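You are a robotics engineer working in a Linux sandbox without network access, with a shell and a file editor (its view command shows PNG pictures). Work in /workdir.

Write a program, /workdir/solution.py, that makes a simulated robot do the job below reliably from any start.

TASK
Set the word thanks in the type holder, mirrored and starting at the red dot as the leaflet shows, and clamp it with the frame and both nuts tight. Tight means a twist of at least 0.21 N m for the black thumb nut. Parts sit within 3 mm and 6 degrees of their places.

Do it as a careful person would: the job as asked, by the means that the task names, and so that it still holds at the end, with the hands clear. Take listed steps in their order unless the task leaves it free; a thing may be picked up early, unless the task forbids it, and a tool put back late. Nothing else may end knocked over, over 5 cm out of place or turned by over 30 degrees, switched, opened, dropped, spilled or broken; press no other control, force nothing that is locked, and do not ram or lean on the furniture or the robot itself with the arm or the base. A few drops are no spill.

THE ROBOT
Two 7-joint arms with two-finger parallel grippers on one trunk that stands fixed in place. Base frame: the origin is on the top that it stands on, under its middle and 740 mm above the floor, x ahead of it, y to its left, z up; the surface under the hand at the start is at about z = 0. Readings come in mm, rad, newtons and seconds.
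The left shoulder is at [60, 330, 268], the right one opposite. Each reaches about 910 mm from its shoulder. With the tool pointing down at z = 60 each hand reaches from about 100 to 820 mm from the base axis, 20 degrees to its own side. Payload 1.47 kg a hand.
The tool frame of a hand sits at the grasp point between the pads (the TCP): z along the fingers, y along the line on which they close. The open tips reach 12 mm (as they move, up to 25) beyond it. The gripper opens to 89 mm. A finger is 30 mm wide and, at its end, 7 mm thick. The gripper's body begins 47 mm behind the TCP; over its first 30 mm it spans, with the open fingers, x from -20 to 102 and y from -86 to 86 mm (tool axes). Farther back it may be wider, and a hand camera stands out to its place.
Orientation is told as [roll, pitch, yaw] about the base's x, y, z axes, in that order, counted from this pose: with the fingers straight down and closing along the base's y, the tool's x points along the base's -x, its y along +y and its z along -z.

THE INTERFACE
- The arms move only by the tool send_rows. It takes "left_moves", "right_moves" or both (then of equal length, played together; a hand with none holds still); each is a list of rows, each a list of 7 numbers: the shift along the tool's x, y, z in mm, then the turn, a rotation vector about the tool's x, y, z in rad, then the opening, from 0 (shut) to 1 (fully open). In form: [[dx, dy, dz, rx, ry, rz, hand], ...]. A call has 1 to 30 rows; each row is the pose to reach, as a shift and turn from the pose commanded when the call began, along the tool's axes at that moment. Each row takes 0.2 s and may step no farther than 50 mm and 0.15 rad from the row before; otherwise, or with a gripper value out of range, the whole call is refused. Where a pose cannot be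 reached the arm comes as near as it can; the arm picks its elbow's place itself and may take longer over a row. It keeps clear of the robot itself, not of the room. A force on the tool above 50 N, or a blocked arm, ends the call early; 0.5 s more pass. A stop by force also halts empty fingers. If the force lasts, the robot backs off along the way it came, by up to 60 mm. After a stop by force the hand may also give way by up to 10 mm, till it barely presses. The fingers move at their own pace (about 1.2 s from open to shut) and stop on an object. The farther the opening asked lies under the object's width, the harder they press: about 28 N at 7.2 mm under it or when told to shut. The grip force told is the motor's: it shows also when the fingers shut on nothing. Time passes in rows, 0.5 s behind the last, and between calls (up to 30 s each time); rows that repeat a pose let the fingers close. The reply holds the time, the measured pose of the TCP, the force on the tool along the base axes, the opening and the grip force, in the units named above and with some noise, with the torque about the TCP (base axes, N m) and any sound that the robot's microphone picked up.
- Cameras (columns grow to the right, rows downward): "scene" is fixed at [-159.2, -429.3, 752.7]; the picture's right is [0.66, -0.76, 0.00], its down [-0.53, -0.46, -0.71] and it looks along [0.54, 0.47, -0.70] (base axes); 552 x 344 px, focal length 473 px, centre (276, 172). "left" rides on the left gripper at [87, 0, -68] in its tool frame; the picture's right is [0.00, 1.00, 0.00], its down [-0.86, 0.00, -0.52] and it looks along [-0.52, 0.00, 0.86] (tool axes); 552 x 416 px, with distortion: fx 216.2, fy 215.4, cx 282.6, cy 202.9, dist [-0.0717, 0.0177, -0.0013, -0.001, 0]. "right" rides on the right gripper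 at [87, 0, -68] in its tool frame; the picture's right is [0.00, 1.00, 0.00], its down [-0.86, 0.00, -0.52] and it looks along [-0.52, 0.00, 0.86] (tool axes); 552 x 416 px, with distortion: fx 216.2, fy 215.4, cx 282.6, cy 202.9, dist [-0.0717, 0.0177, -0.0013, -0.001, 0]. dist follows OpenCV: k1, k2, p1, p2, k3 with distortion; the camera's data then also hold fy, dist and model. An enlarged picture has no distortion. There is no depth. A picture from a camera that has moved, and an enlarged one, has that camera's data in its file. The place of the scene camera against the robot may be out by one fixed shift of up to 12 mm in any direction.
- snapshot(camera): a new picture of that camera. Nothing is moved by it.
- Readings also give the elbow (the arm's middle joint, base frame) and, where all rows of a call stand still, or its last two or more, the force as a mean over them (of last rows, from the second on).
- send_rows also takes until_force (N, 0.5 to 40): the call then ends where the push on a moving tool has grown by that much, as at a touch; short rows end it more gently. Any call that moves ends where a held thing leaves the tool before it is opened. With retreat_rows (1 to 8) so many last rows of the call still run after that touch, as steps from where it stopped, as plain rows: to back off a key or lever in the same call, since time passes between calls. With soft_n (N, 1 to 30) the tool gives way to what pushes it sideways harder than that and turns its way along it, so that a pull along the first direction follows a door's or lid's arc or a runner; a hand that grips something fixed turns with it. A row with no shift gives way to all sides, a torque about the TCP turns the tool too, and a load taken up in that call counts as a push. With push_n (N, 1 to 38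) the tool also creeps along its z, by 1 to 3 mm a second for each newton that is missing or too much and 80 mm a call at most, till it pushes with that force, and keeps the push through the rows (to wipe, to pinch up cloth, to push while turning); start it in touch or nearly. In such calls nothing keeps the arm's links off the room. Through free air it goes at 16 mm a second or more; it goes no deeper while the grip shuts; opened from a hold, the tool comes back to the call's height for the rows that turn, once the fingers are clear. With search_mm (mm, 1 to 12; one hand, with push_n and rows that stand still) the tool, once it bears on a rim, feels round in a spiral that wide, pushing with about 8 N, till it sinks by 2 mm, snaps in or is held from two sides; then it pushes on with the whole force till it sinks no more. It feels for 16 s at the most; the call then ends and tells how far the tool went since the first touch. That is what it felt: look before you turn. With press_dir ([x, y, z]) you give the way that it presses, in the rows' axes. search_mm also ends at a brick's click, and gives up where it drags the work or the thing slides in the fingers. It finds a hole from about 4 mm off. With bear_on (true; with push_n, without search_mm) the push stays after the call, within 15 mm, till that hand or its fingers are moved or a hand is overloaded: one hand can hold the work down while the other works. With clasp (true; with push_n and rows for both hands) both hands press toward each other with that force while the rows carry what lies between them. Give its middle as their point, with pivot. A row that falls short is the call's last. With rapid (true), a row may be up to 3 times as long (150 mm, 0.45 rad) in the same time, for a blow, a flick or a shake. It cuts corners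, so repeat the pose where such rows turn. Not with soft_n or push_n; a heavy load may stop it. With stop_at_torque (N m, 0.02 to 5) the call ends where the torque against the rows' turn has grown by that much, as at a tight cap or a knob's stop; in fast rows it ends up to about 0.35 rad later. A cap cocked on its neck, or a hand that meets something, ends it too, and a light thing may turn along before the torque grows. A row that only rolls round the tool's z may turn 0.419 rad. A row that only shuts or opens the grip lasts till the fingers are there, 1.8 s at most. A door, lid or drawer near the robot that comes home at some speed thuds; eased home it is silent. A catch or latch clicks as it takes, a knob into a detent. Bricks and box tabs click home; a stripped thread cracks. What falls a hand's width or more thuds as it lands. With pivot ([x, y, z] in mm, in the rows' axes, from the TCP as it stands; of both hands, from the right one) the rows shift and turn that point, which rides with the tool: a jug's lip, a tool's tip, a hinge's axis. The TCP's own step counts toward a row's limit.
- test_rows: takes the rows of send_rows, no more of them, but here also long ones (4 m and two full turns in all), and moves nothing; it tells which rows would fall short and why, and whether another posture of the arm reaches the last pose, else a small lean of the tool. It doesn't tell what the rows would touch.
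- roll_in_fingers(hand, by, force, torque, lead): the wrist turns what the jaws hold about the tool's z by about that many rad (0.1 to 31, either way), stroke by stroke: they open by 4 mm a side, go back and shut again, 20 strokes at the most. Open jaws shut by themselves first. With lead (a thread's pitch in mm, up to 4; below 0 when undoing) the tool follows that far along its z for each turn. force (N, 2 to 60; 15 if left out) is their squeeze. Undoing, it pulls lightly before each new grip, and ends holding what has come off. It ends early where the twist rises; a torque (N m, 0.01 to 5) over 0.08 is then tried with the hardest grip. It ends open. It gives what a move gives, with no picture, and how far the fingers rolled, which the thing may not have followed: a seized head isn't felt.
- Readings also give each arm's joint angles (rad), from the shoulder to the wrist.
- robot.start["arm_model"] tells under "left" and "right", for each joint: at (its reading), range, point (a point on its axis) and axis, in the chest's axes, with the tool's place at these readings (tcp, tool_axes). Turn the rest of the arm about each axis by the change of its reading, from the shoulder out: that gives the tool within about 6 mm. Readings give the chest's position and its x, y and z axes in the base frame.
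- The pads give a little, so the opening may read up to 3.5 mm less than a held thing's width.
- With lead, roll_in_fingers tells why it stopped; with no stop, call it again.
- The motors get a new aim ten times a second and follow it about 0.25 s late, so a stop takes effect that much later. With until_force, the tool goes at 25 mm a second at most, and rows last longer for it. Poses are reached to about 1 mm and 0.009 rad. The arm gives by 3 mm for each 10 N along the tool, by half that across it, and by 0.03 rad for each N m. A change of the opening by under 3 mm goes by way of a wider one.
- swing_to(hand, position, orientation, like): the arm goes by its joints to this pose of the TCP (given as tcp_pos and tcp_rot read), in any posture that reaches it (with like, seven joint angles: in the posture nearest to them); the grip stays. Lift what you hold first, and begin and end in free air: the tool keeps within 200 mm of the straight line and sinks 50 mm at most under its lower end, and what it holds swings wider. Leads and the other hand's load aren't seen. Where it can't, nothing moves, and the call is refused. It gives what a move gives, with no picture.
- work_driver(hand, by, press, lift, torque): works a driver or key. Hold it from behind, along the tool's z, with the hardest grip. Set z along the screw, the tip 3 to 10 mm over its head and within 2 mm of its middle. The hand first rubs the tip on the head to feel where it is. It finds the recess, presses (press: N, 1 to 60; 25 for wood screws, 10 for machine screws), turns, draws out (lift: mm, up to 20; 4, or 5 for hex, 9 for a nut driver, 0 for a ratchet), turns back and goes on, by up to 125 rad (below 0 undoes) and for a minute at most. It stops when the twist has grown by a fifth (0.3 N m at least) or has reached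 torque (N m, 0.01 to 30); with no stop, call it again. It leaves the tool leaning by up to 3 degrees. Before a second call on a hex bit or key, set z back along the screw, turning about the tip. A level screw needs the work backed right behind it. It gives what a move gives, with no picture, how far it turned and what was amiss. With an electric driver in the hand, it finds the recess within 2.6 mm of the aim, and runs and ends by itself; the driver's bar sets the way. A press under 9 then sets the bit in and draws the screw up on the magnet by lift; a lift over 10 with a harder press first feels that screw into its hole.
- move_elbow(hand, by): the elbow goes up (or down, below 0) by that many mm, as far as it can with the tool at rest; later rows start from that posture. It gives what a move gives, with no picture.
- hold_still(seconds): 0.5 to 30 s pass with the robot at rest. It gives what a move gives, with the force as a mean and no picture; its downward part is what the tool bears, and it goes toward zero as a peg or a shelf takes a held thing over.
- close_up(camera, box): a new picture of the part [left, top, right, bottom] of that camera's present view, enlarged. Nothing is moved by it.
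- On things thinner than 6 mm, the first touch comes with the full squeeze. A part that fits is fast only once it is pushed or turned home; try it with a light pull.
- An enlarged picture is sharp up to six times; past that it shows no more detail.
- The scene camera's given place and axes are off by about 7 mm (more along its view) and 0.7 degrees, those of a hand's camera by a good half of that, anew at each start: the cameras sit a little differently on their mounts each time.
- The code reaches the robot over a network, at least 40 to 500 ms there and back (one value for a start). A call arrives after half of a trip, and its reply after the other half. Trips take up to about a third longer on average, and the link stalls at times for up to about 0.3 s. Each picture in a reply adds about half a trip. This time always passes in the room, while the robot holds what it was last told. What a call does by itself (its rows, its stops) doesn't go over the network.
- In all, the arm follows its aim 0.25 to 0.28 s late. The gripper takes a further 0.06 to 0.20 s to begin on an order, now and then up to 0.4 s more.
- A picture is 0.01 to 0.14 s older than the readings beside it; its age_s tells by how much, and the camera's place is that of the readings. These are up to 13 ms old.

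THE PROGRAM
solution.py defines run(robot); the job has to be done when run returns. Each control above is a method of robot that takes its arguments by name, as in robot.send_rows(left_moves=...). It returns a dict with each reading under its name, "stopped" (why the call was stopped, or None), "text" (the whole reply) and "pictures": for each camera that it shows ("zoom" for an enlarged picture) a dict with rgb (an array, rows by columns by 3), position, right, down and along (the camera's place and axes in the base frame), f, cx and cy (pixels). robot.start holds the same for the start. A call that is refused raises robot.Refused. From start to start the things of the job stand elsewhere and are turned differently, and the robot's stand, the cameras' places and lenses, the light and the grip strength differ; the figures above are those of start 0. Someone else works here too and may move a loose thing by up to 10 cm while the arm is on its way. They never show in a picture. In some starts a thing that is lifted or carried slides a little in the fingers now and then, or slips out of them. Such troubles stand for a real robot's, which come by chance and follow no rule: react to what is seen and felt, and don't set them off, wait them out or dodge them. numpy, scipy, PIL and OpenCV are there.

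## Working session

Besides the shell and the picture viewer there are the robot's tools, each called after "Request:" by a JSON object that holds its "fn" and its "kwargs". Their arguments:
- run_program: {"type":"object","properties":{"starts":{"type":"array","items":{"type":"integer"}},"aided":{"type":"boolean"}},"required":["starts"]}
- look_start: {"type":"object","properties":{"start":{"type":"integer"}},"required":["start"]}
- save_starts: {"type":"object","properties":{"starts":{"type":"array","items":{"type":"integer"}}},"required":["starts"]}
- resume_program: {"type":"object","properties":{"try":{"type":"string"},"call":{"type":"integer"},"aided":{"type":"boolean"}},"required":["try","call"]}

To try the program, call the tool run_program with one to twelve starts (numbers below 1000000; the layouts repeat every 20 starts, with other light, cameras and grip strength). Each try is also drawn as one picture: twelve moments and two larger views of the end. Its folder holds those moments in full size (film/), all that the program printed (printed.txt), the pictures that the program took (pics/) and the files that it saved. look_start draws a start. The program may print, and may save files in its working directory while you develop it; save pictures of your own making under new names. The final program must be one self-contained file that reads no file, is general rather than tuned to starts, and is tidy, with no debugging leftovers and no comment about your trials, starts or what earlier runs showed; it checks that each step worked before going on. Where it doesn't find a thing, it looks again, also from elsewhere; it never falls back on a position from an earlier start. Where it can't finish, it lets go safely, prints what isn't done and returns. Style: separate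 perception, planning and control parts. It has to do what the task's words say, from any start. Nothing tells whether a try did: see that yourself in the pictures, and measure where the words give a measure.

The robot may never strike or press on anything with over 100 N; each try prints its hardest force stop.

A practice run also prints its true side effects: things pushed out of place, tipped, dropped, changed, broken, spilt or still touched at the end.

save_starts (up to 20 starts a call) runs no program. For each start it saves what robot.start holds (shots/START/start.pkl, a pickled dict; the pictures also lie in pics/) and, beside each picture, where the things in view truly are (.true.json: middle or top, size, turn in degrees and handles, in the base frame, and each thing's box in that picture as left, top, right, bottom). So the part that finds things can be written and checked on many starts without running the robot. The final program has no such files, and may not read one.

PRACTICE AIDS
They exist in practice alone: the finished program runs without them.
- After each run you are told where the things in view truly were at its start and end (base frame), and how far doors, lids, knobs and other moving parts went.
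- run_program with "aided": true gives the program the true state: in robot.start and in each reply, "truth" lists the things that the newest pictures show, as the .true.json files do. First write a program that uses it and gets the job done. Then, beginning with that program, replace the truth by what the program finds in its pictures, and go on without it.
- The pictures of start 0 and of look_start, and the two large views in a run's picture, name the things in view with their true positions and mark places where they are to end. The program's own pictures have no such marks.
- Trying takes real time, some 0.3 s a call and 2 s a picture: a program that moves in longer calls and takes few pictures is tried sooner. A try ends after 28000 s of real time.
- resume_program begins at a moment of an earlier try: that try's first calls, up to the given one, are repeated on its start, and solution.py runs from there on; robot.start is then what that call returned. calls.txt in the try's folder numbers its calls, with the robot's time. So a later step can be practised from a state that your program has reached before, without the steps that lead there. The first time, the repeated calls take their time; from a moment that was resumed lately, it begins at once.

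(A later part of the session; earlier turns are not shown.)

```bash
cd /workdir && cat src/c_see.py
```

```text
# ======================================================================================
# Perception
# ======================================================================================

NOMINAL_MOUNT = shift(86.6, 0, -68.2) @ turn("y", -31.143) @ turn("z", 90)
MOUNT_SPREAD = np.array([10, 10, 10, 0.01, 0.01, 0.01])
EDGE_NOISE = 0.4  # mm per sample, made generous because neighbouring samples err alike
SURE, LIKELY = 0.78, 0.5  # scores
UPRIGHT = 40  # degrees of tilt at most
WORK_MIDDLE = (300, 0)
FREE = np.array([20, 20, 20, 0.5, 0.5, 0.5])
SAME_LEVEL = np.array([20, 20, 0.1, 0.001, 0.001, 0.5])


class Camera:
    """A hand camera's true place on its tool, and the offset of its reported poses."""

    def __init__(self, picture):
        self.lens = np.array([[picture["f"], 0, picture["cx"]],
                              [0, picture.get("fy", picture["f"]), picture["cy"]], [0, 0, 1]])
        self.distortion = np.array(picture.get("dist", np.zeros(5)), float)
        self.size = np.array(picture["rgb"].shape[1::-1])
        self.mount = NOMINAL_MOUNT
        self.offset = np.eye(4)
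        self.pairs = []

    def compare(self, reported, measured):
        """Takes in the tool's pose as a picture tells it and as the arm tells it."""
        self.pairs.append((reported, measured))
        axes = spin(np.mean([to_step(b @ inverse(a))[3:] for a, b in self.pairs], 0))
        self.offset = rigid(axes, np.mean([b[:3, 3] - axes @ a[:3, 3] for a, b in self.pairs], 0))

    def box(self, tool, points, margin):
        """The part of the plain picture that shows these points with a margin (mm)."""
        local = moved(inverse(tool @ self.mount), points)
        local[:, 2] = local[:, 2].clip(20)
        rays = at_height((local[:, :2] / local[:, 2:]).clip(-1.5, 1.5), 1)
        pixels = cv2.projectPoints(rays, np.zeros(3), np.zeros(3), self.lens, self.distortion)[0][:, 0]
        border = margin * self.lens[0, 0] / local[:, 2:]
        low = (pixels - border).min(0).clip(0, self.size - 40)
        high = (pixels + border).max(0).clip(low + 40, self.size)
        return [int(value) for value in (*low, *high)]


class View:
    """An enlarged picture of a hand camera."""

    def __init__(self, picture, camera, gap):
        self.camera, self.gap = camera, gap
        self.focal, self.centre = picture["f"], np.array([picture["cx"], picture["cy"]])
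        axes = Rotation.from_matrix(np.transpose([picture[key] for key in ("right", "down", "along")]))
        self.reported_tool = rigid(axes.as_matrix(), picture["position"]) @ inverse(NOMINAL_MOUNT)
        self.colours = cv2.GaussianBlur(picture["rgb"].astype(np.float32), (0, 0), 0.8)
        self.brightness = float(np.percentile(self.colours[::4, ::4, 0], 80))
        self.shades = np.log(self.colours + 0.15 * self.brightness + 1)
        self.size = np.array(self.colours.shape[1::-1])

    @property
    def tool(self):
        return self.camera.offset @ self.reported_tool

    @property
    def pose(self):
        return self.tool @ self.camera.mount

    @property
    def eye(self):
        return self.pose[:3, 3]

    def pixels(self, points):
        local = moved(inverse(self.pose), points)
        return local[..., :2] / local[..., 2:].clip(1) * self.focal + self.centre

    def inside(self, pixels):
        return ((pixels > 3) & (pixels < self.size - 4)).all(-1)

    def shows(self, points, others=(), margin=0.5):
        """Which points lie in the picture, hidden neither by the hand nor by other parts."""
        seen, eye = self.inside(self.pixels(points)), self.eye
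        for part in (Part(gripper_shape(round(self.gap)), self.tool), *others):
            seen &= ~part.hides(points, eye, margin)
        return seen


def sample(image, pixels):
    pixels = pixels.astype(np.float32)
    return cv2.remap(image, pixels[..., 0], pixels[..., 1], cv2.INTER_LINEAR, borderMode=cv2.BORDER_REPLICATE)


def ramp(values, zero, one):
    return np.clip((values - zero) / (one - zero), 0, 1)


def likeness(colour, rgb, brightness):
    """From 0 to 1, how much pixels look like one of the parts' colours."""
    red, green, blue = np.moveaxis(rgb + 2.0, -1, 0)
    if colour == "brass":
        glare = ramp(red / min(brightness, 220), 1.0, 1.1)
        return np.maximum(glare, ramp(blue / red, 0.58, 0.38) * ramp(green / red, 0.35, 0.5))
    if colour == "black":
        return ramp(np.maximum(red, blue) / brightness, 0.65, 0.45) * ramp(blue / red, 0.35, 0.55)
    if colour == "cream":
        return ramp(red / brightness, 0.5, 0.7) * ramp(blue / red, 0.3, 0.45)
    if colour == "blue":
        return ramp(blue / red, 1.05, 1.25)
    if colour == "red":
        return ramp(green / red, 0.72, 0.55) * ramp(blue / green, 0.6, 0.8)
    return ramp(blue / red, 0.7, 0.85) * ramp(blue / red, 1.45, 1.25)


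def colour_score(view, part, others=()):
    """The share of a part's visible skin that has its colours."""
    if not part.shape.dabs:
        return 1.0
    eye, values = view.eye, [np.zeros(1)]
    for colour, places, normal in part.shape.dabs:
        points = moved(part.pose, places)
        if unit(eye - points.mean(0)) @ part.pose[:3, :3] @ normal > 0.3:
            points = points[view.shows(points, others) & ~part.hides(points, eye, -0.1)]
            if len(points):
                values.append(likeness(colour, sample(view.colours, view.pixels(points)[None])[0], view.brightness))
    return float(np.concatenate(values).mean())


def facing_edges(part, eye):
    """Places, directions and weights of the edges that a part shows to an eye (own frame)."""
    edges, eye = part.shape.edges, moved(inverse(part.pose), eye)
    places, along, outward = edges[:, :3], edges[:, 3:6], edges[:, 6:9]
    across = np.cross(along, unit(places - eye))
    weights, across = length(across), unit(across)
    agreement = (across * outward).sum(1)
    outline = abs(agreement) > np.where(edges[:, 10] > 0, 0.707, 0.96)
    weights = weights * np.where(outline, 1, edges[:, 10])
    for solid in part.shape.solids:
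        weights[solid.hides(places, eye, -0.03)] = 0
    bulge = np.where(outline[:, None], across * np.sign(agreement)[:, None], outward)
    places = places + edges[:, 9:10] * (bulge - np.sqrt(2) * outward)
    keep = weights > 0.1
    return places[keep], along[keep], weights[keep]


class Matches:
    """For each visible edge sample of a part, the nearby edge in a view, as a plane of sight."""

    LEAST_CONTRAST = 0.02

    def __init__(self, view, part, others, reach):
        places, along, weights = facing_edges(part, view.eye)
        points = moved(part.pose, places)
        seen = view.shows(points, others) if part.shape.solids else view.inside(view.pixels(points))
        self.view, self.places, self.expected = view, places[seen], weights[seen]
        self.weights, self.planes, self.pixel = np.zeros(0), np.zeros((0, 3)), 1.0
        if not seen.any():
            return
        pixels = view.pixels(points[seen])
        tangents = unit(view.pixels(moved(part.pose, self.places + 0.1 * along[seen])) - pixels)
        normals = tangents[:, ::-1] * (1, -1)
        self.pixel = moved(inverse(view.pose), points[seen])[:, 2].mean() / view.focal
        offsets, contrast = self.strongest_steps(pixels, tangents, normals, max(2.0, reach / self.pixel))
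        rays = at_height((pixels + offsets[:, None] * normals - view.centre) / view.focal, 1)
        self.planes = unit(np.cross(rays, at_height(tangents, 0)))
        self.weights = self.expected * ramp(contrast, self.LEAST_CONTRAST, 2.5 * self.LEAST_CONTRAST)

    def strongest_steps(self, pixels, tangents, normals, reach):
        steps = 0.5 * np.arange(-int(2 * reach) - 2, int(2 * reach) + 3)
        lines = pixels[:, None] + steps[None, :, None] * normals[:, None]
        profiles = np.mean([sample(self.view.colours, lines + k * tangents[:, None]) for k in (-2, 0, 2)], 0)
        profiles /= profiles.mean(1, keepdims=True) + 0.15 * self.view.brightness + 1
        slopes = length(profiles[:, 2:] - profiles[:, :-2])
        before, here, after, steps = slopes[:, :-2], slopes[:, 1:-1], slopes[:, 2:], steps[2:-2]
        merit = np.sqrt(here) * (here > before) * (here >= after) * np.exp(-(steps / reach) ** 2)
        best = np.arange(len(pixels)), merit.argmax(1)
        bend = before[best] - 2 * here[best] + after[best] - 1e-9
        fraction = (0.5 * (before[best] - after[best]) / bend).clip(-1, 1)
        return steps[best[1]] + 0.5 * fraction, here[best] * (merit[best] > 0)

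    def misses(self, pose):
        """How far each sample lies off its plane, and how that changes with the pose."""
        relative = inverse(self.view.pose) @ pose
        planes = self.planes @ relative[:3, :3]
        return (moved(relative, self.places) * self.planes).sum(1), np.c_[planes, np.cross(self.places, planes)]

    def share(self, pose):
        """The share of the expected edges that is found in place."""
        close = ramp(abs(self.misses(pose)[0]) / max(0.3, self.pixel), 1.5, 0.8)
        return float(self.weights @ close / (self.expected.sum() + 3))


def align(start, sights, reaches, spread, others=()):
    """The pose near a start that lays the shape of each (view, shape) onto its edges."""
    pose, stiffness = start, (EDGE_NOISE / np.asarray(spread)) ** 2
    for reach in reaches:
        found = [Matches(view, Part(shape, pose), others, reach) for view, shape in sights]
        for _ in range(4):
            curvature, pull = np.diag(stiffness), stiffness * to_step(inverse(start) @ pose)
            for matches in found:
                misses, slopes = matches.misses(pose)
                scale = max(0.15, reach / 3, 0.5 * matches.pixel)
                weights = matches.weights / (1 + (misses / scale) ** 2) / max(1, 2.5 * matches.pixel) ** 2
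                curvature += slopes.T * weights @ slopes
                pull += slopes.T @ (weights * misses)
            pose = pose @ from_step(-np.linalg.solve(curvature, pull))
    return pose


def fit(part, views, reaches=(2, 1.5, 1.2, 0.7, 0.4), spread=FREE, others=()):
    return Part(part.shape, align(part.pose, [(view, part.shape) for view in views], reaches, spread, others))


def score(part, views, others=()):
    """From 0 to 1, how well a part's edges and colours agree with the views."""
    return float(np.mean([Matches(view, part, others, 0.6).share(part.pose) * colour_score(view, part, others)
                          for view in views]))


def edge_maps(view, centre, half, cell, bins):
    """For each direction, how strong an edge the view shows over a level square."""
    steps = np.arange(-half, half + 1) * cell
    pixels = view.pixels(grid(steps, steps, [0]) + centre).reshape(len(steps), len(steps), 2)
    blur = 0.4 * cell * view.focal / length(view.eye - centre)
    flat = sample(cv2.GaussianBlur(view.shades, (0, 0), blur), pixels)
    along_x, along_y = (cv2.Sobel(flat, -1, *order) / 8 for order in ((0, 1), (1, 0)))
    doubled = ((along_x + 1j * along_y) ** 2).sum(-1)
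    strength, phase = view.inside(pixels) * abs(doubled) / (abs(doubled) + 0.04 ** 2), np.angle(doubled)
    return np.float32([cv2.GaussianBlur(strength * (np.cos(phase - 2 * np.pi * k / bins).clip(0) ** 2 - 0.15),
                                        (0, 0), 0.8) for k in range(bins)])


def sweep(views, guesses, radius, cell, peaks=1):
    """Slides each guessed part over a level square; gives (merit, part) for its best places."""
    bins, slide = 12, int(radius / cell)
    centre = np.mean([guess.middle for guess in guesses], 0)
    stretch = np.clip(1.2 / unit(views[0].eye - centre)[2], 1.5, 4) if guesses[0].shape.radius < 30 else 1.5
    half = slide + int(stretch * guesses[0].shape.radius / cell) + 4
    windows = [np.lib.stride_tricks.sliding_window_view(edge_maps(view, centre, half, cell, bins),
                                                        (2 * slide + 1,) * 2, (1, 2)) for view in views]
    eyes, results = [view.eye for view in views], []
    for guess in guesses:
        merits = 0
        for eye, window in zip(eyes, windows):
            places, along, weights = (values[::2] for values in facing_edges(guess, eye))
            rays = moved(guess.pose, np.array([places, places + 0.1 * along])) - eye
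            spots, ahead = (rays * (centre[2] - eye[2]) / rays[..., 2:] + eye - centre)[..., :2]
            normal = np.arctan2(*(ahead - spots).T[::-1]) + np.pi / 2
            cells = (np.round(spots / cell).astype(int) + half - slide).clip(0, 2 * (half - slide))
            patches = window[np.round(normal / np.pi * bins).astype(int) % bins, cells[:, 0], cells[:, 1]]
            merits = merits + np.tensordot(np.float32(weights), patches, 1) / (weights.sum() + 10)
        for _ in range(peaks):
            row, column = np.unravel_index(merits.argmax(), merits.shape)
            results.append((float(merits.max()), guess.carried(shift((row - slide) * cell, (column - slide) * cell))))
            cv2.circle(merits, (int(column), int(row)), int(45 / cell), 0, -1)
    return results


def leaders(candidates, count):
    """The best of (merit, part), leaving out near copies."""
    chosen = []
    for _, part in sorted(candidates, key=lambda candidate: -candidate[0]):
        if not any(near(part.pose, other.pose, 8, 14) for other in chosen):
            chosen.append(part)
        if len(chosen) == count:
            break
    return chosen


def calibrate(finger_views):
    """Finds the camera's place on its tool from views of the fingers."""
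    view = finger_views[0]
    guesses = [Part(finger_outline(view.gap), shift(z=height) @ view.tool) for height in range(-12, 13, 2)]
    fingers = leaders(sweep([view], guesses, 16, 0.4), 1)[0]
    sights = [(view, finger_outline(view.gap)) for view in finger_views]
    view.camera.mount = inverse(align(fingers.pose, sights, (1, 1, 0.6, 0.4), MOUNT_SPREAD)) @ view.pose


def best_of(parts, views, others=()):
    """(score, part) for the part that agrees best with the views."""
    return max(((score(part, views, others), part) for part in parts), key=lambda pair: pair[0])


def find_board(views):
    guesses = [Part(BOARD, shift(*WORK_MIDDLE) @ turn("z", yaw)) for yaw in range(-12, 13)]
    return best_of([fit(part, views, (6, 4, 3, 2), SAME_LEVEL) for part in leaders(sweep(views, guesses, 220, 4), 3)],
                   views)


def spot_bars(views, shape, first):
    """Likely places of the holder or the frame in wide views, level with a first pose and within half a turn of it."""
    guesses = [Part(shape, shift(*WORK_MIDDLE) @ first @ yaw) for yaw in yaws(3, 180)]
    parts = [fit(part, views, (4, 3, 2), SAME_LEVEL) for part in leaders(sweep(views, guesses, 300, 3, 3), 8)]
    return sorted(parts, key=lambda part: -score(part, views))


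def top_view(view, height):
    """Points 2 mm apart at a height over the table, and their colours in a view."""
    points = grid(np.arange(0, 640, 2), np.arange(-640, 640, 2), [height]).reshape(320, 640, 3)
    return points, sample(np.uint8(view.colours), view.pixels(points))


def spot_blue_bars(view, known):
    """Level frames laid over the largest blue patches of a wide view."""
    points, flat = top_view(view, 25)
    blue = likeness("blue", flat, view.brightness) > 0.9
    blue[blue] = view.shows(points[blue], known, 4)
    blue = cv2.morphologyEx(np.uint8(blue), cv2.MORPH_OPEN, np.ones((3, 3)))
    patches = blue * cv2.connectedComponents(cv2.dilate(blue, np.ones((15, 15))))[1]
    for patch, size in Counter(patches[patches > 0]).most_common(2):
        middle, sides, yaw = cv2.minAreaRect(np.float32(points[patches == patch, :2]))
        if size > 300:
            yield Part(FRAME, shift(*middle, 25 - FRAME_HEIGHT) @ turn("z", yaw + 90 * np.argmax(sides)))


def spot_small_things(view, known):
    """Places where a wide view shows a spot that stands out from the surface round it."""
    points, flat = top_view(view, 18)
    ratio = np.log((flat + 12.0) / (cv2.medianBlur(flat, 51) + 12.0))
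    spots = (ratio[..., 2] < -0.6) | (ratio[..., 2] - ratio[..., 0] < -0.35)
    spots = cv2.morphologyEx(np.uint8(spots), cv2.MORPH_CLOSE, np.ones((5, 5)))
    spots[spots > 0] = view.shows(points[spots > 0], known, 4)
    share = cv2.GaussianBlur(np.float32(cv2.morphologyEx(spots, cv2.MORPH_OPEN, np.ones((5, 5)))), (0, 0), 5)
    peaks = (share == cv2.dilate(share, np.ones((15, 15)))) & (share > 0.2)
    return points[peaks][np.argsort(-share[peaks])]


def rested(shape, attitude, place, floor):
    """A part in an attitude with its middle over a place and its lowest corner on the floor."""
    pose = attitude @ shift(*-shape.middle)
    return Part(shape, shift(*place[:2], floor - Part(shape, pose).lowest) @ pose)


def upright_attitudes(shape):
    return yaws(10, 360 / shape.symmetry)


def fallen_attitudes(shape):
    if shape is NUT:
        return [yaw @ turn("x", 90) for yaw in yaws(10)] + [yaw @ turn("x", 180) for yaw in yaws(10, 30)]
    falls = [turn("y", 90), turn("x", 103), turn("x", 180), turn("y", -90), turn("x", -103)]
    return [yaw @ fall for fall in falls[:3 if shape.symmetry == 2 else 5] for yaw in yaws(10)]


def leaning_attitudes(shape):
    """The attitudes in which a part may lie on another or lean against it."""
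    rolls = np.arange(0, 181 if shape.symmetry > 1 else 360, 22.5)
    leans = [turn("x", roll) for roll in rolls]
    if shape is not NUT:
        leans += [lean for roll in rolls if roll % 180 for lean in (turn("y", roll), turn("y", 90) @ turn("z", roll))]
    return [yaw @ lean for lean in leans for yaw in yaws(12)]


def brink(board, place):
    """The point of the board's upper edge next to a place, with x pointing off the board."""
    sides = [board.pose @ turn("z", 90 * k) @ shift(BOARD_HALF[k % 2], 0, BOARD_TOP) for k in range(4)]
    side = max(sides, key=lambda side: moved(inverse(side), place)[0])
    return side @ shift(y=moved(inverse(side), place)[1])


def beyond_board(board, place):
    return moved(inverse(brink(board, place)), place)[0]


def tipped(part, board):
    """A part that stands level with the board's top, tipped over its edge down to the table."""
    hinge = brink(board, part.middle)
    points = moved(inverse(hinge) @ part.pose, part.shape.cloud)
    lean = np.degrees(np.arcsin(BOARD_TOP / points[points[:, 2] < 0.5, 0].max(initial=2 * BOARD_TOP)))
    return Part(part.shape, hinge @ turn("y", lean) @ inverse(hinge) @ part.pose)


def ways_to_rest(shape, attitude, place, board):
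    beyond = beyond_board(board, place)
    ways = [rested(shape, attitude, place, BOARD_TOP * (beyond < 5))]
    if -12 < beyond < 30:
        ways += [tipped(rested(shape, attitude, moved(brink(board, place), (out, 0, 0)), BOARD_TOP), board)
                 for out in (1, 9)]
    return ways


def best_match(views, guesses, radius, others=(), spread=FREE):
    """(score, part) for the best of the guesses after sliding and fitting them."""
    cell = min(1.0, 0.5 + guesses[0].shape.radius / 100)
    parts = leaders(sweep(views, guesses, radius, cell), 3 + len(guesses) // 200)
    parts = [fit(part, views, spread=spread, others=others) for part in parts]
    if guesses[0].shape is FRAME:  # few edges tell its place along its length
        parts += [fit(Part(FRAME, parts[0].pose @ shift(x)), views, (1, 0.7, 0.4), spread, others) for x in range(-5, 6)]
    return best_of(parts, views, others)


def turned_about(part, degrees):
    """The part turned about its own z by each of the angles."""
    return [Part(part.shape, part.pose @ turn("z", yaw)) for yaw in degrees]


def settle_holder(views, rough, board, others=()):
    """(score, part) for the holder near a rough place: on the board, on the table or leaning."""
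    def rests(part):
        level = Part(part.shape, shift(*part.middle[:2], BOARD_TOP) @ heading(part.pose))
        drift = (level.middle - tipped(level, board).middle)[:2]
        return [level, tipped(level.carried(shift(*drift)), board), level.carried(shift(z=-BOARD_TOP))]

    found = []
    for way in range(1 if beyond_board(board, rough.middle) < -15 else 3):
        part = best_match(views, turned_about(rests(rough)[way], np.arange(-4, 5)), 10, others, SAME_LEVEL)[1]
        found.append(fit(rests(part)[way], views, (1.2, 0.7, 0.4), SAME_LEVEL, others))
    return best_of(found, views, others)


def dot_redness(view, holder):
    """How red the view is where the holder's dot should be."""
    points = moved(holder.pose, grid(np.arange(-2.5, 3), np.arange(-2.5, 3), [0]) + RED_DOT)
    return float(likeness("red", sample(view.colours, view.pixels(points)[None]), view.brightness).mean())


def grounded(part, eye, supports):
    """One view tells depth and tilt poorly. So a nearly level part is levelled, and a part is slid
    along the line of sight until it rests on a support or the table; None where it nowhere does."""
    sight = part.middle - eye
    steepest = max((sign * axis for axis in part.pose[:3, :3].T for sign in (1, -1)), key=itemgetter(2))
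    if angle(steepest, UP) < 200 / part.shape.radius:
        part = part.carried(rigid(spin(np.cross(steepest, UP)), part.middle) @ shift(*-part.middle))
    shares = np.linspace(-1, 1, 101) * (4 / length(sight) if part.shape is FRAME else 0.05)
    sunk = np.array([clearance(part.carried(shift(*share * sight)), supports) < 0 for share in shares])
    contacts = shares[1:][sunk[1:] > sunk[:-1]]
    return part.carried(shift(*min(contacts, key=abs) * sight)) if len(contacts) else None


def small_guesses(place, eye, scene):
    """Rounds of guesses for a type or nut: upright, fallen, and then in any attitude on other things."""
    shapes = scene.unaccounted()
    for attitudes in (upright_attitudes, fallen_attitudes):
        yield [[way for attitude in attitudes(shape) for way in ways_to_rest(shape, attitude, place, scene.board)]
               for shape in shapes]
    spots = [eye + (place - eye) * (height - eye[2]) / (place - eye)[2] for height in (22, 46, 70)]
    yield [[Part(shape, shift(*spot) @ attitude @ shift(*-shape.middle)) for attitude in leaning_attitudes(shape)]
           for shape in shapes[:3] for spot in spots]


def frame_guesses(rough):
    """Rounds of guesses for the frame: much like a rough pose, and then leaning in any way."""
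    yield [[guess.carried(shift(z=rise)) for guess in turned_about(rough, range(-3, 4)) for rise in (-5, 0, 5)]]
    leans = grid(np.arange(-9, 10, 3), np.arange(-12, 13, 4), np.arange(-60, 61, 15))
    yield [[Part(FRAME, shift(*rough.middle[:2], height) @ heading(rough.pose) @ turn("z", yaw) @ turn("y", pitch)
                 @ turn("x", roll)) for yaw, pitch, roll in leans] for height in (15, 30, 45)]


def recognise(view, rounds, scene):
    """(score, part) for the best match among rounds of guesses; it stops after a round with a sure one."""
    found = []
    for rank, groups in enumerate(rounds):
        for guesses in groups:
            quality, part = best_match([view], guesses, 18, scene.things())
            resting = grounded(part, view.eye, [scene.board, *scene.fixtures, *scene.things()])
            found.append((quality - 0.02 * rank ** 2 - 0.15 * (not resting), resting or part))
        if max(found, key=itemgetter(0))[0] > SURE - 0.06 * rank:
            break
    return max(found, key=itemgetter(0))


class Scene:
    """What is known of the things on the table."""

    def __init__(self, shoulders):
        self.stand = Part(stand_shape(shoulders), np.eye(4))
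        self.board = None
        self.holder = None  # with all that has been set in it
        self.seated = {}  # for each filled seat, the part in the holder's frame
        self.loose = []

    @property
    def fixtures(self):
        return [self.stand] + ([Part(SURROUNDINGS, self.board.pose)] if self.board else [])

    def things(self, but=None):
        return [part for part in (self.holder, *self.loose) if part not in (None, but)]

    def forget(self, part):
        self.loose = [other for other in self.loose if other is not part]

    def replace(self, part, new):
        self.forget(part)
        self.loose.append(new)
        return new

    def assembly(self, but=None):
        """The holder with what has been set in its seats."""
        parts = [part for seat, part in self.seated.items() if seat is not but]
        return Part(joined("holder", [Part(HOLDER, np.eye(4)), *parts]), self.holder.pose)

    def fill(self, seat, part):
        self.seated[seat] = part.carried(inverse(self.holder.pose))
        self.holder = self.assembly()

    def count(self, shapes):
        return sum(part.shape in shapes for part in (*self.loose, *self.seated))

    def unaccounted(self):
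        """The small shapes that a newly seen thing may have. Only an upright letter is surely read."""
        read = [part.shape for part in (*self.loose, *self.seated) if tilt(part.pose) < UPRIGHT]
        return [NUT] * (self.count([NUT]) < 2) + [shape for shape in TYPES.values() if shape not in read]

    def contents(self):
        """The types and nuts in the holder."""
        return [part.carried(self.holder.pose) for part in self.seated.values() if part.shape is not FRAME]
```

```bash
cd /workdir && cat src/d_arm.py src/e_plan.py
```

```text
# ======================================================================================
# Planning: the arms
# ======================================================================================

def chain(start, end, radii):
    """Balls (centre and radius) along a line."""
    return np.c_[np.linspace(start, end, len(radii)), radii]


def ball_room(first, second):
    return (length(first[:, None, :3] - second[:, :3]) - first[:, 3:] - second[:, 3]).min()


class Arm:
    """The kinematics of one arm."""

    HAND_BALLS = np.array([(0, 0, -255, 46), (0, 0, -205, 46), (0, 0, -155, 48), (0, 0, -115, 56), (12, 0, -70, 56),
                           (0, -30, -30, 35), (0, 30, -30, 35), (0, -12, 14, 29), (0, 12, 14, 29), (91, 0, -80, 27)])

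    def __init__(self, model, chest):
        self.zero = np.array(model["at"])
        self.points = moved(chest, model["point"])
        self.axes = unit(np.array(model["axis"]) @ chest[:3, :3].T)
        self.tool = chest @ rigid(np.transpose(model["tool_axes"]), model["tcp"])
        self.shoulder = self.points[0]

    def forward(self, joints):
        """The tool's pose, and each joint's place and axis."""
        axes, origin = np.eye(3), np.zeros(3)
        places, directions = np.empty((7, 3)), np.empty((7, 3))
        for i, (point, axis) in enumerate(zip(self.points, self.axes)):
            places[i], directions[i] = axes @ point + origin, axes @ axis
            axes = axes @ spin(axis * (joints[i] - self.zero[i]))
            origin = places[i] - axes @ point
        return rigid(axes, origin) @ self.tool, places, directions

    def first_guess(self, goal):
        reach = moved(goal, (0, 0, -250)) - self.shoulder
        joints = np.array([np.arctan2(reach[1], reach[0]) * self.axes[0, 2], 0, 0, 2, 0, 1.2, 0])
        pose, _, directions = self.forward(joints)
        joints[6] = np.arctan2(np.cross(pose[:3, 0], goal[:3, 0]) @ directions[6],
                               pose[:3, 0] @ goal[:3, 0])
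        return joints

    def solve(self, goal, seed=None):
        """Joint angles that reach a pose, with the elbow up or else from a seed; or None."""
        joints, free = (self.first_guess(goal), [0, 1, 3, 4, 5, 6]) if seed is None else (seed.copy(), [*range(7)])
        for _ in range(40):
            pose, places, directions = self.forward(joints)
            twist = cv2.Rodrigues(goal[:3, :3] @ pose[:3, :3].T)[0].ravel()
            error = np.r_[(goal[:3, 3] - pose[:3, 3]) / 300, twist]
            if length(error) < 0.004:
                if seed is None:
                    joints[[4, 6]] = (joints[[4, 6]] + np.pi) % (2 * np.pi) - np.pi
                return joints
            slopes = np.c_[np.cross(directions, pose[:3, 3] - places) / 300, directions][free]
            step = slopes @ np.linalg.solve(slopes.T @ slopes + 1e-3 * np.eye(6), error)
            joints[free] += step * min(1, 0.35 / abs(step).max())
        return None

    def sway(self, joints):
        """How far the elbow leans out of the upright plane through the shoulder and the wrist."""
        shoulder, _, _, elbow, _, wrist, _ = self.forward(joints)[1]
        return abs((elbow - shoulder) @ unit(np.cross(wrist - shoulder, UP)))

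    def righting(self, tool, joints):
        """Postures, close to each other, that lead from one with a leaning elbow to the upright one."""
        upright = self.solve(tool) if self.sway(joints) > 40 else None
        if upright is None or abs(upright - joints)[3:].max() > 1.5:
            return []
        seeds = np.linspace(joints, upright, int(abs(upright - joints).max() / 0.3) + 2)[1:]
        return list(itertools.takewhile(lambda posture: posture is not None, (self.solve(tool, seed) for seed in seeds)))

    def balls(self, joints):
        """Balls round the column and shoulder, the upper arm, the forearm and the hand, as wide as
        the room that the robot keeps from itself."""
        tool, (shoulder, _, _, elbow, _, wrist, _), axes = self.forward(joints)
        knuckle = wrist + 1.45 * (moved(tool, (0, 0, -250)) - wrist)
        return (np.r_[chain(shoulder * (1, 1, 0) + (14, 0, 0), shoulder, [60] * 9),
                      chain(shoulder - 71 * axes[1], shoulder + 71 * axes[1], [72] * 5)],
                chain(shoulder, elbow, [70] * 6),
                np.r_[chain(elbow, wrist, (75, 55, 48, 46, 42, 50)), [(*knuckle, 46)],
                      chain(wrist - 35 * axes[5], wrist + 35 * axes[5], (42, 42))],
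                np.c_[moved(tool, self.HAND_BALLS[:, :3]), self.HAND_BALLS[:, 3]])

    def rooms(self, joints, obstacles, other_arm):
        """How far the forearm is from the obstacles, and the arm from its column and the other arm's balls."""
        column, upper, forearm, hand = self.balls(joints)
        return np.array([min((obstacle.distance(forearm[:, :3]) - forearm[:, 3]).min() for obstacle in obstacles),
                         min(ball_room(np.r_[forearm, hand], column),
                             ball_room(np.r_[upper, forearm, hand], np.vstack(other_arm)))])

    @staticmethod
    def strain(joints):
        """0 for an easy posture, rising toward the joints' ends; infinite beyond them."""
        excess = np.array([(joints[3] - 2.7) / 0.4, (0.9 - joints[3]) / 0.4,
                           (abs(joints[4]) - 1.2) / 1.2, (0.45 - joints[5]) / 0.35,
                           (abs(joints[6]) - 2.3) / 0.6]).clip(0)
        return np.inf if excess.max() > 1 else float(excess @ excess)


# ======================================================================================
# Planning: grips and moves
# ======================================================================================

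FINGER_PLAY = 10.0  # how much wider than a part the fingers open
STAND_OFF = 70.0  # from how far behind a grip the part is looked at
STEEPEST_TOOL = 66.0
NUT_LEANS = [turn("y", lean) for lean in (0, -12, 12, -24, 24)]  # of the tool, for studs in a tight place
CARRY_HEIGHT = 22.0  # low, but so that the finger tips clear a part that has fallen from them
DRAG_LENGTH = 40.0
TRAVEL_HEIGHTS = (110, 0, 150, 200, 270)  # the usual one first
SIDESTEPS = at_height(ring(80, 6)[:, ::-1], 15)
DETOURS = [(-55, 400, 160), (-40, 290, 200), (-25, 240, 220), (0, 240, 200), (25, 240, 200)]  # bearing, radius, height


@dataclass(eq=False)
class Grip:
    """The tool's pose in a part's frame and the width that the fingers close on."""

    tool: np.ndarray
    width: float
    weakness: float = 0.0

    def twins(self, shape):
        """The same grip from each side from which a shape looks the same."""
        return [Grip(yaw @ self.tool, self.width, self.weakness) for yaw in yaws(360 / shape.symmetry)]


@dataclass(eq=False)
class Move:
    """A hand takes a part to its seat or, with a goal, sets it down elsewhere."""

    cost: float
    hand: "Hand"
    grip: Grip
    goal: np.ndarray = None

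    def __lt__(self, other):
        return self.cost < other.cost


NO_MOVE = Move(np.inf, None, None)
EASY, HARD = 1.8, 3.5  # costs from which one more move, or several, are worth a thought


def effort(first, last):
    """About how many seconds a swing between two postures takes."""
    return 0.8 + abs(last - first).max()


def round_shoulder(hand, bearing, radius, height, yaw):
    """An upright tool pose, given from the hand's shoulder; the bearing counts outward."""
    return (shift(*hand.arm.shoulder[:2]) @ turn("z", hand.sign * bearing) @ shift(radius, 0, height)
            @ turn("z", hand.sign * yaw) @ DOWN)


def first_postures(hand):
    """The way to the table while the room is still unknown: close round the shoulder, without turning the wrist."""
    x, y, _ = hand.aim[:3, 3] - hand.arm.shoulder
    outward = hand.sign * np.degrees(np.arctan2(y, x))
    drawn_in = [(outward, 230), (-15, 230)] if outward > -15 else []
    return [np.r_[hand.arm.solve(round_shoulder(hand, bearing, radius, 300, 0))[:6], hand.joints[6]]
            for bearing, radius in (*drawn_in, (-36, 272))]


def setting_grips(shape):
    """Grips from above with which a part can be seated."""
    if shape is NUT:
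        width, x, tips, turns = NUT_FLATS, 0, (4.5, 6.5, 8.5), NUT_LEANS
    elif shape is FRAME:
        width, x, tips, turns = FRAME_WIDTH, 0, (-2.5, 1.2), [np.eye(4)]
    else:  # the fingers stay clear of the side that is to meet the letter before
        width, x, tips, turns = TYPE_DEPTH, shape.corners[:, 0].max() - FINGER_HALF - 3, (16, 20), yaws(180)
    return [Grip(shift(x, 0, tip + tip_reach(width)) @ axes @ DOWN, width, 0.3 * rank + tilt(axes) / 40)
            for axes in turns for rank, tip in enumerate(tips)]


def side_attitudes(shape):
    """The attitudes in which a part lies on a side, halfway between upside down and upright."""
    return [] if shape is FRAME else [turn("y", 90) @ yaw for yaw in yaws(60 if shape is NUT else 180)]


def grip_faces(shape):
    """Pairs of opposite faces: their middle with y across them, their distance and half sizes."""
    if shape is NUT:
        return [(shift(z=8.5) @ yaw, NUT_FLATS, (3, 5)) for yaw in yaws(30, 180)]
    if shape is FRAME:
        return [(shift(x, y, FRAME_HEIGHT / 2), FRAME_WIDTH - 2 * abs(y), (12, 2))
                for x, y in ((0, 0), (-30, 0), (30, 0), (0, -17), (0, 17))]
    half, body = shape.corners[:, 0].max(), shift(z=(FOOT_HEIGHT + TYPE_HEIGHT) / 2)
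    return [(body, TYPE_DEPTH, (half, 11)), (shift(z=FOOT_HEIGHT / 2), FOOT_DEPTH, (half, 6)),
            (shift(z=TYPE_HEIGHT / 2) @ turn("z", 90), 2 * half, (TYPE_DEPTH / 2, 16)),
            (shift(z=LETTER_HEIGHT / 2) @ turn("x", 90), LETTER_HEIGHT, (half - 2, 8))]


def turning_grips(part, attitude, obstacles):
    """Grips with which a part can be taken as it lies and set down in another attitude."""
    ground = Part(part.shape, attitude).lowest
    for middle, width, (half_x, half_z) in grip_faces(part.shape):
        face = moved(middle, grid(np.linspace(-half_x, half_x, 9), [0], np.linspace(-half_z, half_z, 9)))
        fingers = Shape("fingers", gripper_shape(width + 7).solids[:4])
        for roll in np.arange(0, 360, 7.5):
            tool = middle @ turn("y", roll)
            if max(tilt(pose @ tool @ DOWN) for pose in (part.pose, attitude)) > STEEPEST_TOOL:
                continue
            options = []
            for aside, depth in grid(np.arange(-16, 17, 4), np.arange(-6, 13)):
                pose = tool @ shift(aside, 0, depth - tip_reach(width))
                x, _, z = moved(inverse(pose), face).T
                options.append((np.mean((abs(x) < 14) & (z < tip_reach(width) - 1)) - abs(aside) / 400, pose))
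            for cover, pose in sorted(options, key=lambda option: -option[0]):
                points = moved(pose, fingers.cloud)
                if (cover > 0.18 and moved(attitude, points)[:, 2].min() > ground + 2.5
                        and moved(part.pose, points)[:, 2].min() > 2
                        and Part(fingers, pose).distance(part.shape.cloud).min() > 3
                        and clearance(Part(fingers, part.pose @ pose), obstacles) > 2):
                    yield from (Grip(pose @ yaw, width, 1 - cover) for yaw in yaws(180))
                    break


def pressing_grips(part):
    """Tool poses at which the shut finger tips rest on a part."""
    points = part.cloud[length((part.cloud - part.middle)[:, :2]) < part.shape.radius / 8 + 6]
    top = points[points[:, 2] > points[:, 2].max() - 1.5].mean(0)
    tips = at_height(rectangle(FINGER_HALF - 2, 6), tip_reach(0))
    for lean, bearing, yaw in itertools.product((0, 25, 45), yaws(30), yaws(90)):
        axes = bearing @ turn("y", lean) @ yaw @ DOWN
        corners = moved(axes, tips)
        contact = corners[corners[:, 2] < corners[:, 2].min() + 0.1].mean(0)
        yield Grip(inverse(part.pose) @ shift(*top - contact) @ axes, 0)


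class Roadmap:
    """Finds ways that keep an arm and its load clear of everything. A stop is (tool pose, joints)."""

    def __init__(self, hand, obstacles, other_arm, things):
        self.hand, self.arm, self.obstacles, self.other_arm = hand, hand.arm, obstacles, other_arm
        self.barred = []  # poses that the robot has refused
        self.footprints = hand.load and KDTree(np.vstack([part.cloud[:, :2] for part in things]))

    def room(self, joints):
        """The distances from the obstacles and from the robot itself."""
        tool = self.arm.forward(joints)[0]
        least = min(clearance(body.carried(tool), self.obstacles) for body in self.hand.bodies)
        return np.minimum(self.arm.rooms(joints, self.obstacles, self.other_arm), (least, np.inf))

    def free(self, first, last):
        start, end = self.room(first), self.room(last)
        least = np.minimum(start - 2, 0.6 * np.minimum(start, end).clip(0, (20, 10)))
        postures = np.linspace(first, last, int(10 * effort(first, last)))[1:-1]
        return all(end > least) and all(all(self.room(joints) > least) for joints in postures)

    def hazard(self, first, last):
        """The cost of the length of a leg, and more of that on which the load hangs over other things."""
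        if not self.hand.load:
            return 0.0
        track = np.array([self.arm.forward(joints)[0][:2, 3] for joints in np.linspace(first, last, 12)])
        exposed = ramp(self.footprints.query((track[1:] + track[:-1]) / 2)[0], 35, 15)
        return length(np.diff(track, axis=0)) @ (1 + 12 * exposed) / 400

    def stops(self, poses):
        pairs = [(pose, self.arm.solve(pose)) for pose in poses if not any(near(pose, bar, 1, 1) for bar in self.barred)]
        return [(pose, joints) for pose, joints in pairs if joints is not None and self.arm.strain(joints) < np.inf]

    def above(self, pose, joints):
        """The stops straight above one that can be reached from it."""
        poses = [shift(z=rise) @ pose for rise in {max(0.0, z - pose[2, 3]) for z in TRAVEL_HEIGHTS}]
        pairs = [(pose, self.arm.solve(pose, joints)) for pose in poses]
        return [(pose, raised) for pose, raised in pairs if raised is not None and self.free(joints, raised)]

    def route(self, goal):
        """The quickest way: the hand rises to the first stop, swings to the others and sinks to the goal."""
        hand = self.hand
        detours = [round_shoulder(hand, *detour, yaw) for detour in DETOURS for yaw in (90, 180, 270)]
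        detours += [shift(*step) @ pose for step in SIDESTEPS for pose in (hand.aim, goal)]
        ends = self.stops(pose for end in self.stops([goal]) for pose, _ in self.above(*end))
        targets = ends + [stop for stop in self.stops(detours) if min(self.room(stop[1])) > 5]
        stops = targets + self.above(hand.aim, hand.joints)
        climbs = [abs(pose[2, 3] - TRAVEL_HEIGHTS[0]) / 100 for pose, _ in stops]
        queue, reached = [(0.0, climbs[index], [index]) for index in range(len(targets), len(stops))], set()
        while queue and ends:
            _, spent, way = heapq.heappop(queue)
            joints = stops[way[-1]][1]
            if way[-1] in reached or len(way) > 1 and not self.free(stops[way[-2]][1], joints):
                continue
            if way[-1] < len(ends):
                return [stops[index] for index in way]
            reached.add(way[-1])
            for index, (_, posture) in enumerate(targets):
                total = spent + effort(joints, posture) + self.hazard(joints, posture)
                rest = climbs[index] if index < len(ends) else effort(posture, ends[0][1])
                heapq.heappush(queue, (total + rest, total, way + [index]))
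        raise NoWay(f"no free way for the {hand.side} hand")

    def lowest(self, tool, joints):
        """The height to which the tool can sink from a pose to carry its load low."""
        spare = self.hand.load.carried(tool).lowest - BOARD_TOP - CARRY_HEIGHT
        steps = int(np.ceil(spare / 12))
        for _ in range(steps):
            lower = shift(z=-spare / steps) @ tool
            joints = self.arm.solve(lower, joints)
            if joints is None or min(self.room(joints)) < 12:
                break
            tool = lower
        return tool[2, 3]

    def trail(self, goal, stride):
        """Tool poses a stride apart along the route to a goal; a load keeps as low as it can."""
        stops = self.route(goal)
        postures = [stops[0][1]]
        for (start, first), (end, last) in zip(stops, stops[1:]):
            steps = max(apart(start, end)[0] / stride, abs(last - first).max() / 0.1)
            postures += list(np.linspace(first, last, int(1.2 * steps) + 2)[1:])
        poses = np.array([self.arm.forward(joints)[0] for joints in postures])
        if self.hand.load:
            order = np.arange(len(poses))
            slopes = stride * (abs(order[:, None] - order) - 1).clip(0)
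            heights = ([self.lowest(*stop) for stop in zip(poses, postures)] - slopes).max(1)
            poses[:, 2, 3] = np.minimum(poses[:, 2, 3], heights)
        return [*poses, goal]


class Planner:
    """Chooses hands, grips, free places and routes."""

    def __init__(self, scene, hands):
        self.scene, self.hands = scene, hands
        self.failures = []  # (hand, tool pose) of grips that did not work

    def obstacles(self, but=None):
        return [part for part in (self.scene.board, *self.scene.fixtures, *self.scene.things(but)) if part]

    def other(self, hand):
        return next(other for other in self.hands if other is not hand)

    @lru_cache(maxsize=None)
    def parking(self, hand):
        """The free pose that keeps a hand farthest out of the other one's way."""
        bodies = [Part(hand_shape(FULL_GAP), round_shoulder(hand, bearing, 245, 220, yaw))
                  for bearing in range(-10, 51, 5) for yaw in range(60, 301, 30)]
        return max(bodies, key=lambda body: (min(20, clearance(body, self.scene.fixtures)),
                                             (hand.sign * body.cloud[:, 1]).min())).pose

    @lru_cache(maxsize=None)
    def parked(self, hand):
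        return hand.arm.balls(hand.arm.solve(self.parking(hand)))

    def cost(self, hand, tool, gaps, but=None):
        """How awkward a tool pose is; infinite where it cannot be reached or something is in the way."""
        bodies = [Part(hand_shape(round(gap)), tool) for gap in gaps]
        room = min(clearance(body, self.obstacles(but)) for body in bodies)
        joints = hand.arm.solve(tool) if room > 0.5 else None
        if joints is None:
            return np.inf
        rooms = np.minimum(hand.arm.rooms(joints, self.scene.fixtures, self.parked(self.other(hand))),
                           (clearance(bodies[0], self.scene.fixtures), 30))
        crowding = 0.5 / room + (1 - min(rooms) / 30) ** 2 if min(rooms) > 0 else np.inf
        crossing = max(0.0, 100 - hand.sign * tool[1, 3]) / 800
        failures = sum(other is hand and near(tool, pose, 15, 20) for other, pose in self.failures)
        turning = abs(joints - hand.joints).max() / 30
        slant = tilt(tool @ DOWN) / 200 + 0.4 * ramp(tilt(tool @ NOMINAL_MOUNT @ DOWN), 50, 70)
        return hand.arm.strain(joints) + crowding + crossing + turning + failures + slant

    def grip_cost(self, hand, pose, grip, but=None):
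        """The cost of holding a part at a pose with a grip, and of the way there."""
        tool, wide = pose @ grip.tool, grip.width + FINGER_PLAY
        cost = self.cost(hand, tool, (wide, grip.width), but)
        return cost if cost == np.inf else max(cost, self.cost(hand, tool @ shift(z=-STAND_OFF), (wide,), but))

    def seating(self, hand, grip, seat, but=None):
        """(cost, twin) for the easiest way to fill a seat with a part held by a grip."""
        return min(((self.grip_cost(hand, self.scene.holder.pose @ twin.pose, grip, but), twin)
                    for twin in seat.twins()), key=lambda pair: pair[0])

    def picks(self, part, grips, count):
        """For each hand the easiest moves that take a part with one of the grips, sorted by cost."""
        moves = []
        for hand in self.hands:
            own = [Move(grip.weakness + self.grip_cost(hand, part.pose, grip, part), hand, grip) for grip in grips]
            moves += sorted(own)[:count]
        return sorted(move for move in moves if move.cost < np.inf)

    def seatings(self, seat, but):
        """The easiest moves that fill a seat, not counting the taking of the part."""
        moves = sorted(Move(grip.weakness + self.seating(hand, grip, seat, but)[0], hand, grip)
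                       for hand in self.hands for grip in setting_grips(seat.shape))
        return [move for move in moves[:10] if move.cost < np.inf]

    def seating_move(self, part, seatings):
        best = NO_MOVE
        for move in seatings:
            if move.cost < best.cost and tilt(part.pose) < UPRIGHT:
                best = min(best, *(Move(move.cost + self.grip_cost(move.hand, part.pose, grip, part), move.hand, grip)
                                   for grip in move.grip.twins(part.shape)))
        return best

    def free_places(self, hand, shape, but=None):
        """Some places on the board with room round them: handy for a hand, then for both."""
        places = moved(self.scene.board.pose, grid(np.arange(-110, 91, 20), np.arange(-260, 261, 20), [RAIL_TOP - 2]))
        room = np.min([part.distance(places) for part in (*self.scene.fixtures, *self.scene.things(but))], 0)
        merit = np.where(room < min(35, shape.radius + 10), -np.inf, room.clip(max=70))
        own, other = (abs(length((places - each.arm.shoulder)[:, :2]) - 380) / 6 for each in (hand, self.other(hand)))
        for stretch in (own, own, own, np.maximum(own, other), np.maximum(own, other)):
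            if merit.max() > -np.inf:
                place = places[np.argmax(merit - stretch)]
                merit[length(places - place) < 70] = -np.inf
                yield place

    def set_downs(self, hand, shape, grip, attitude, but=None):
        """Poses at which a hand can set a part down in an attitude, the easy ones first."""
        goals = [rested(shape, yaw @ attitude, place, BOARD_TOP)
                 for place in self.free_places(hand, shape, but) for yaw in yaws(30)]
        goals = [(self.grip_cost(hand, goal.pose, grip, but), goal.pose) for goal in goals
                 if clearance(goal, self.scene.fixtures + self.scene.things(but)) > 5]
        return [pose for cost, pose in sorted(goals, key=itemgetter(0)) if cost < np.inf]

    def turning_move(self, part, attitude, sequel=None):
        """Sets a part down in an attitude, if possible so that the move which the sequel plans is easy."""
        best, good_enough = NO_MOVE, EASY
        for move in self.picks(part, list(turning_grips(part, attitude, self.obstacles(part))), 3):
            for goal in self.set_downs(move.hand, part.shape, move.grip, attitude, part)[:12]:
                after = min(HARD, sequel(Part(part.shape, goal)).cost) if sequel else 0
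                best = min(best, Move(max(move.cost, after) + 0.5, move.hand, move.grip, goal))
                good_enough += 0.06
                if best.cost < max(move.cost, good_enough) + 0.6:
                    return best
        return best

    def dragging_move(self, part):
        """Presses the shut fingers on a part and draws it toward more room."""
        obstacles = self.obstacles(part)
        least = min(0.0, clearance(part, obstacles))
        steps = [step for step in ring(DRAG_LENGTH, 16)
                 if all(clearance(part.carried(shift(*share * step, 2)), obstacles) > least for share in (0.3, 0.6, 1))]
        steps.sort(key=lambda step: -min(other.distance(part.middle + (*step, 0))
                                         for other in obstacles if other is not self.scene.board))
        moves = self.picks(part, list(pressing_grips(part)), 8)
        for step, move in itertools.product(steps, moves):
            goal = shift(*step) @ part.pose
            if self.grip_cost(move.hand, goal, move.grip, part) < np.inf:
                return Move(HARD + move.cost, move.hand, move.grip, goal)
        return NO_MOVE

    def next_move(self, part, seat):
        """Takes a part to its seat. Where that is not easy, stands it or else lays it in a free place."""
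        seatings = self.seatings(seat, part)
        if not seatings:
            raise Setback(f"no hand can reach the seat of the {seat.shape.name}")
        to_seat, stand_up = partial(self.seating_move, seatings=seatings), partial(self.turning_move, attitude=np.eye(4))
        best = to_seat(part)
        if best.cost > EASY:
            best = min(best, stand_up(part, sequel=part.shape is seat.shape and to_seat))
        as_it_lies = [rigid(part.pose[:3, :3])] if tilt(part.pose) > UPRIGHT and part.shape is not FRAME else []
        for attitude in side_attitudes(part.shape) + as_it_lies:
            if best.cost > HARD:
                best = min(best, self.turning_move(part, attitude, stand_up))
        if best.cost > HARD + 1:
            best = min(best, self.dragging_move(part))
        if best.cost == np.inf:
            raise Setback(f"no hand can reach the {part.shape.name} where it is")
        return best

    def strokes(self, nut):
        """(hand, tool pose, degrees): where and how far a hand can turn a seated nut in one stroke."""
        options = []
        for hand, lean in itertools.product(self.hands, NUT_LEANS):
            tools = [nut.pose @ shift(z=7 + tip_reach(NUT_FLATS)) @ DOWN @ yaw @ lean for yaw in yaws(15)]
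            costs = [self.grip_cost(hand, tool, Grip(np.eye(4), NUT_FLATS + 4)) + tilt(lean) / 40 for tool in tools] * 2
            options += [(max(costs[first:first + steps + 1]) + 4 / steps, hand, tools[first], 15 * steps)
                        for first in range(0, 24, 2) for steps in range(2, 11, 2)]
        cost, *stroke = min(options, key=lambda option: option[0])
        if cost == np.inf:
            raise Setback("no hand has room to turn the nut")
        return stroke

    def lift(self, hand):
        """The pose to which a hand lifts what it has taken: straight up, or back where that is roomier."""
        return max((shift(z=CARRY_HEIGHT) @ hand.aim, shift(z=5) @ hand.aim @ shift(z=-50)),
                   key=lambda tool: min(10, *(clearance(body.carried(tool), self.obstacles()) for body in hand.bodies)))

    def roadmap(self, hand):
        other = self.other(hand)
        return Roadmap(hand, self.obstacles(), other.arm.balls(other.joints), self.scene.things())
```

```bash
cd /workdir && cat src/f_hand.py
```

```text
# ======================================================================================
# Control: one hand
# ======================================================================================

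def paced(poses, stride):
    """The way along poses, without the first, in steps of a stride (mm and degrees) at most."""
    way = []
    for start, end in zip(poses, poses[1:]):
        steps = int(max(np.array(apart(start, end)) / (stride, min(8, stride)))) + 1
        way += [between(start, end, (step + 1) / steps) for step in range(steps)]
    return way


class Hand:
    """Moves one arm by rows, keeps track of its commanded pose and takes its pictures."""

    MOST_ROWS = 30

    def __init__(self, robot, side):
        start = robot.start
        self.robot, self.side, self.reading = robot, side, start
        self.arm = Arm(start["arm_model"][side], rigid(np.transpose(start["chest axes"]), start["chest position"]))
        self.sign = float(np.sign(self.arm.shoulder[1]))
        self.camera = Camera(start["pictures"][side])
        self.aim, self.opening, self.settled = self.pose, self.gap, False
        self.load = None  # the held part, in the tool's frame
        self.source = None  # the pose at which that part was taken

    def value(self, name):
        return self.reading[f"{self.side}_{name}"]

    @property
    def pose(self):
        return rigid(Rotation.from_euler("xyz", self.value("tcp_rot")).as_matrix(), self.value("tcp_pos")) @ DOWN

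    @property
    def gap(self):
        return self.value("finger_gap")

    @property
    def joints(self):
        return np.array(self.value("joint angles"))

    @property
    def bodies(self):
        """The hand and its load, in the tool's frame."""
        return [Part(hand_shape(round(self.gap)), np.eye(4))] + [self.load] * bool(self.load)

    @property
    def grip(self):
        return Grip(inverse(self.load.pose), self.gap)

    def note(self, reply, aim):
        """Takes in the reply to a move; tells why the move ended early, or None."""
        self.reading, self.settled = reply, False
        short = "out of reach" in reply["text"] and not near(self.pose, aim, 2, 1)
        reason = reply["stopped"] or ("out of reach" if short else None)
        self.aim = self.pose if reason else aim
        if self.load and (self.gap < self.opening + 3 or "left the tool" in reply["text"]):
            lost, self.load = self.load, None
            raise Setback(f"the {lost.shape.name} has slipped out of the fingers")
        return reason

    def insist(self, reason):
        if reason:
            raise Setback(f"the {self.side} hand's move ended early ({reason})")

    def send(self, poses, **options):
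        """Plays one row for each pose; tells why that ended early, or None."""
        share = float(np.clip(self.opening / FULL_GAP, 0, 1))
        for first in range(0, len(poses), self.MOST_ROWS):
            batch = poses[first:first + self.MOST_ROWS]
            rows = [[*to_step(inverse(self.aim) @ pose).tolist(), share] for pose in batch]
            reason = self.note(self.robot.send_rows(**{f"{self.side}_moves": rows}, **options), batch[-1])
            if reason:
                return reason
        return None

    def swing(self, goal, joints):
        """Goes by the joints to a pose, in the given posture."""
        orientation = Rotation.from_matrix((goal @ DOWN)[:3, :3]).as_euler("xyz")
        self.insist(self.note(self.robot.swing_to(hand=self.side, position=goal[:3, 3].tolist(),
                                                  orientation=orientation.tolist(), like=joints.tolist()), goal))

    def right_elbow(self):
        """Rows let the elbow wander sideways, where it may meet the room. Short swings bring it back."""
        with suppress(self.robot.Refused):
            for joints in self.arm.righting(self.aim, self.joints):
                self.swing(self.aim, joints)

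    def follow(self, poses, stride):
        way = paced([self.aim, *poses], stride)
        for first in range(0, len(way), 8):
            self.insist(self.send(way[first:first + 8]))
            self.right_elbow()

    def move(self, goal, stride=30.0):
        if not near(self.aim, goal, 0.05, 0.05):
            self.insist(self.send(paced([self.aim, goal], stride)))

    def feel(self, goal, force, stride=2.0):
        """Moves gently toward a goal; tells whether a touch ended that early."""
        return self.send(paced([self.aim, goal], stride), until_force=force) is not None

    def press(self, poses, force, normal, **options):
        """Plays rows while pressing on a surface with the given normal."""
        self.send(poses, push_n=force, press_dir=(-normal @ self.aim[:3, :3]).tolist(), **options)
        self.aim = self.pose

    def screw(self, axis, degrees, torque, stride):
        """Turns the tool down a thread that points along an axis; tells whether the twist has reached the torque."""
        inward = -axis @ self.aim[:3, :3]
        goal = self.aim @ rigid(spin(np.radians(degrees) * inward), THREAD_PITCH * degrees / 360 * inward)
        preload = min(0.0, float(axis @ self.value("wrist_torque")))
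        reason = self.send(paced([self.aim, goal], stride), stop_at_torque=torque - preload)
        if reason and "torque" not in reason:
            self.insist(reason)
        return bool(reason)

    def trim(self, goal, tolerance=0.4, lever=30.0):
        """Corrects the command until the measured pose is the goal."""
        for _ in range(5):
            self.rest()
            error = to_step(inverse(self.pose) @ goal)
            if max(length(error[:2]), abs(error[2]) / 2, lever * abs(error[5])) < tolerance:
                break
            self.move(self.aim @ from_step(0.8 * error))

    def set_gap(self, gap):
        if abs(self.opening - gap) > 2.5:
            self.opening = gap
            self.send([self.aim])

    def rest(self):
        if not self.settled:
            self.note(self.robot.hold_still(seconds=0.5), self.aim)
            self.settled = True

    def view(self, box):
        reply = self.robot.close_up(camera=self.side, box=box)
        view = View(reply["pictures"]["zoom"], self.camera, self.gap)
        self.camera.compare(view.reported_tool, self.pose)
        return view

    def look(self, points, margin):
        """An enlarged picture round the points."""
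        self.rest()
        return self.view(self.camera.box(self.pose, points, margin))

    def overview(self):
        self.rest()
        return self.view([0, 0, *map(int, self.camera.size)])
```

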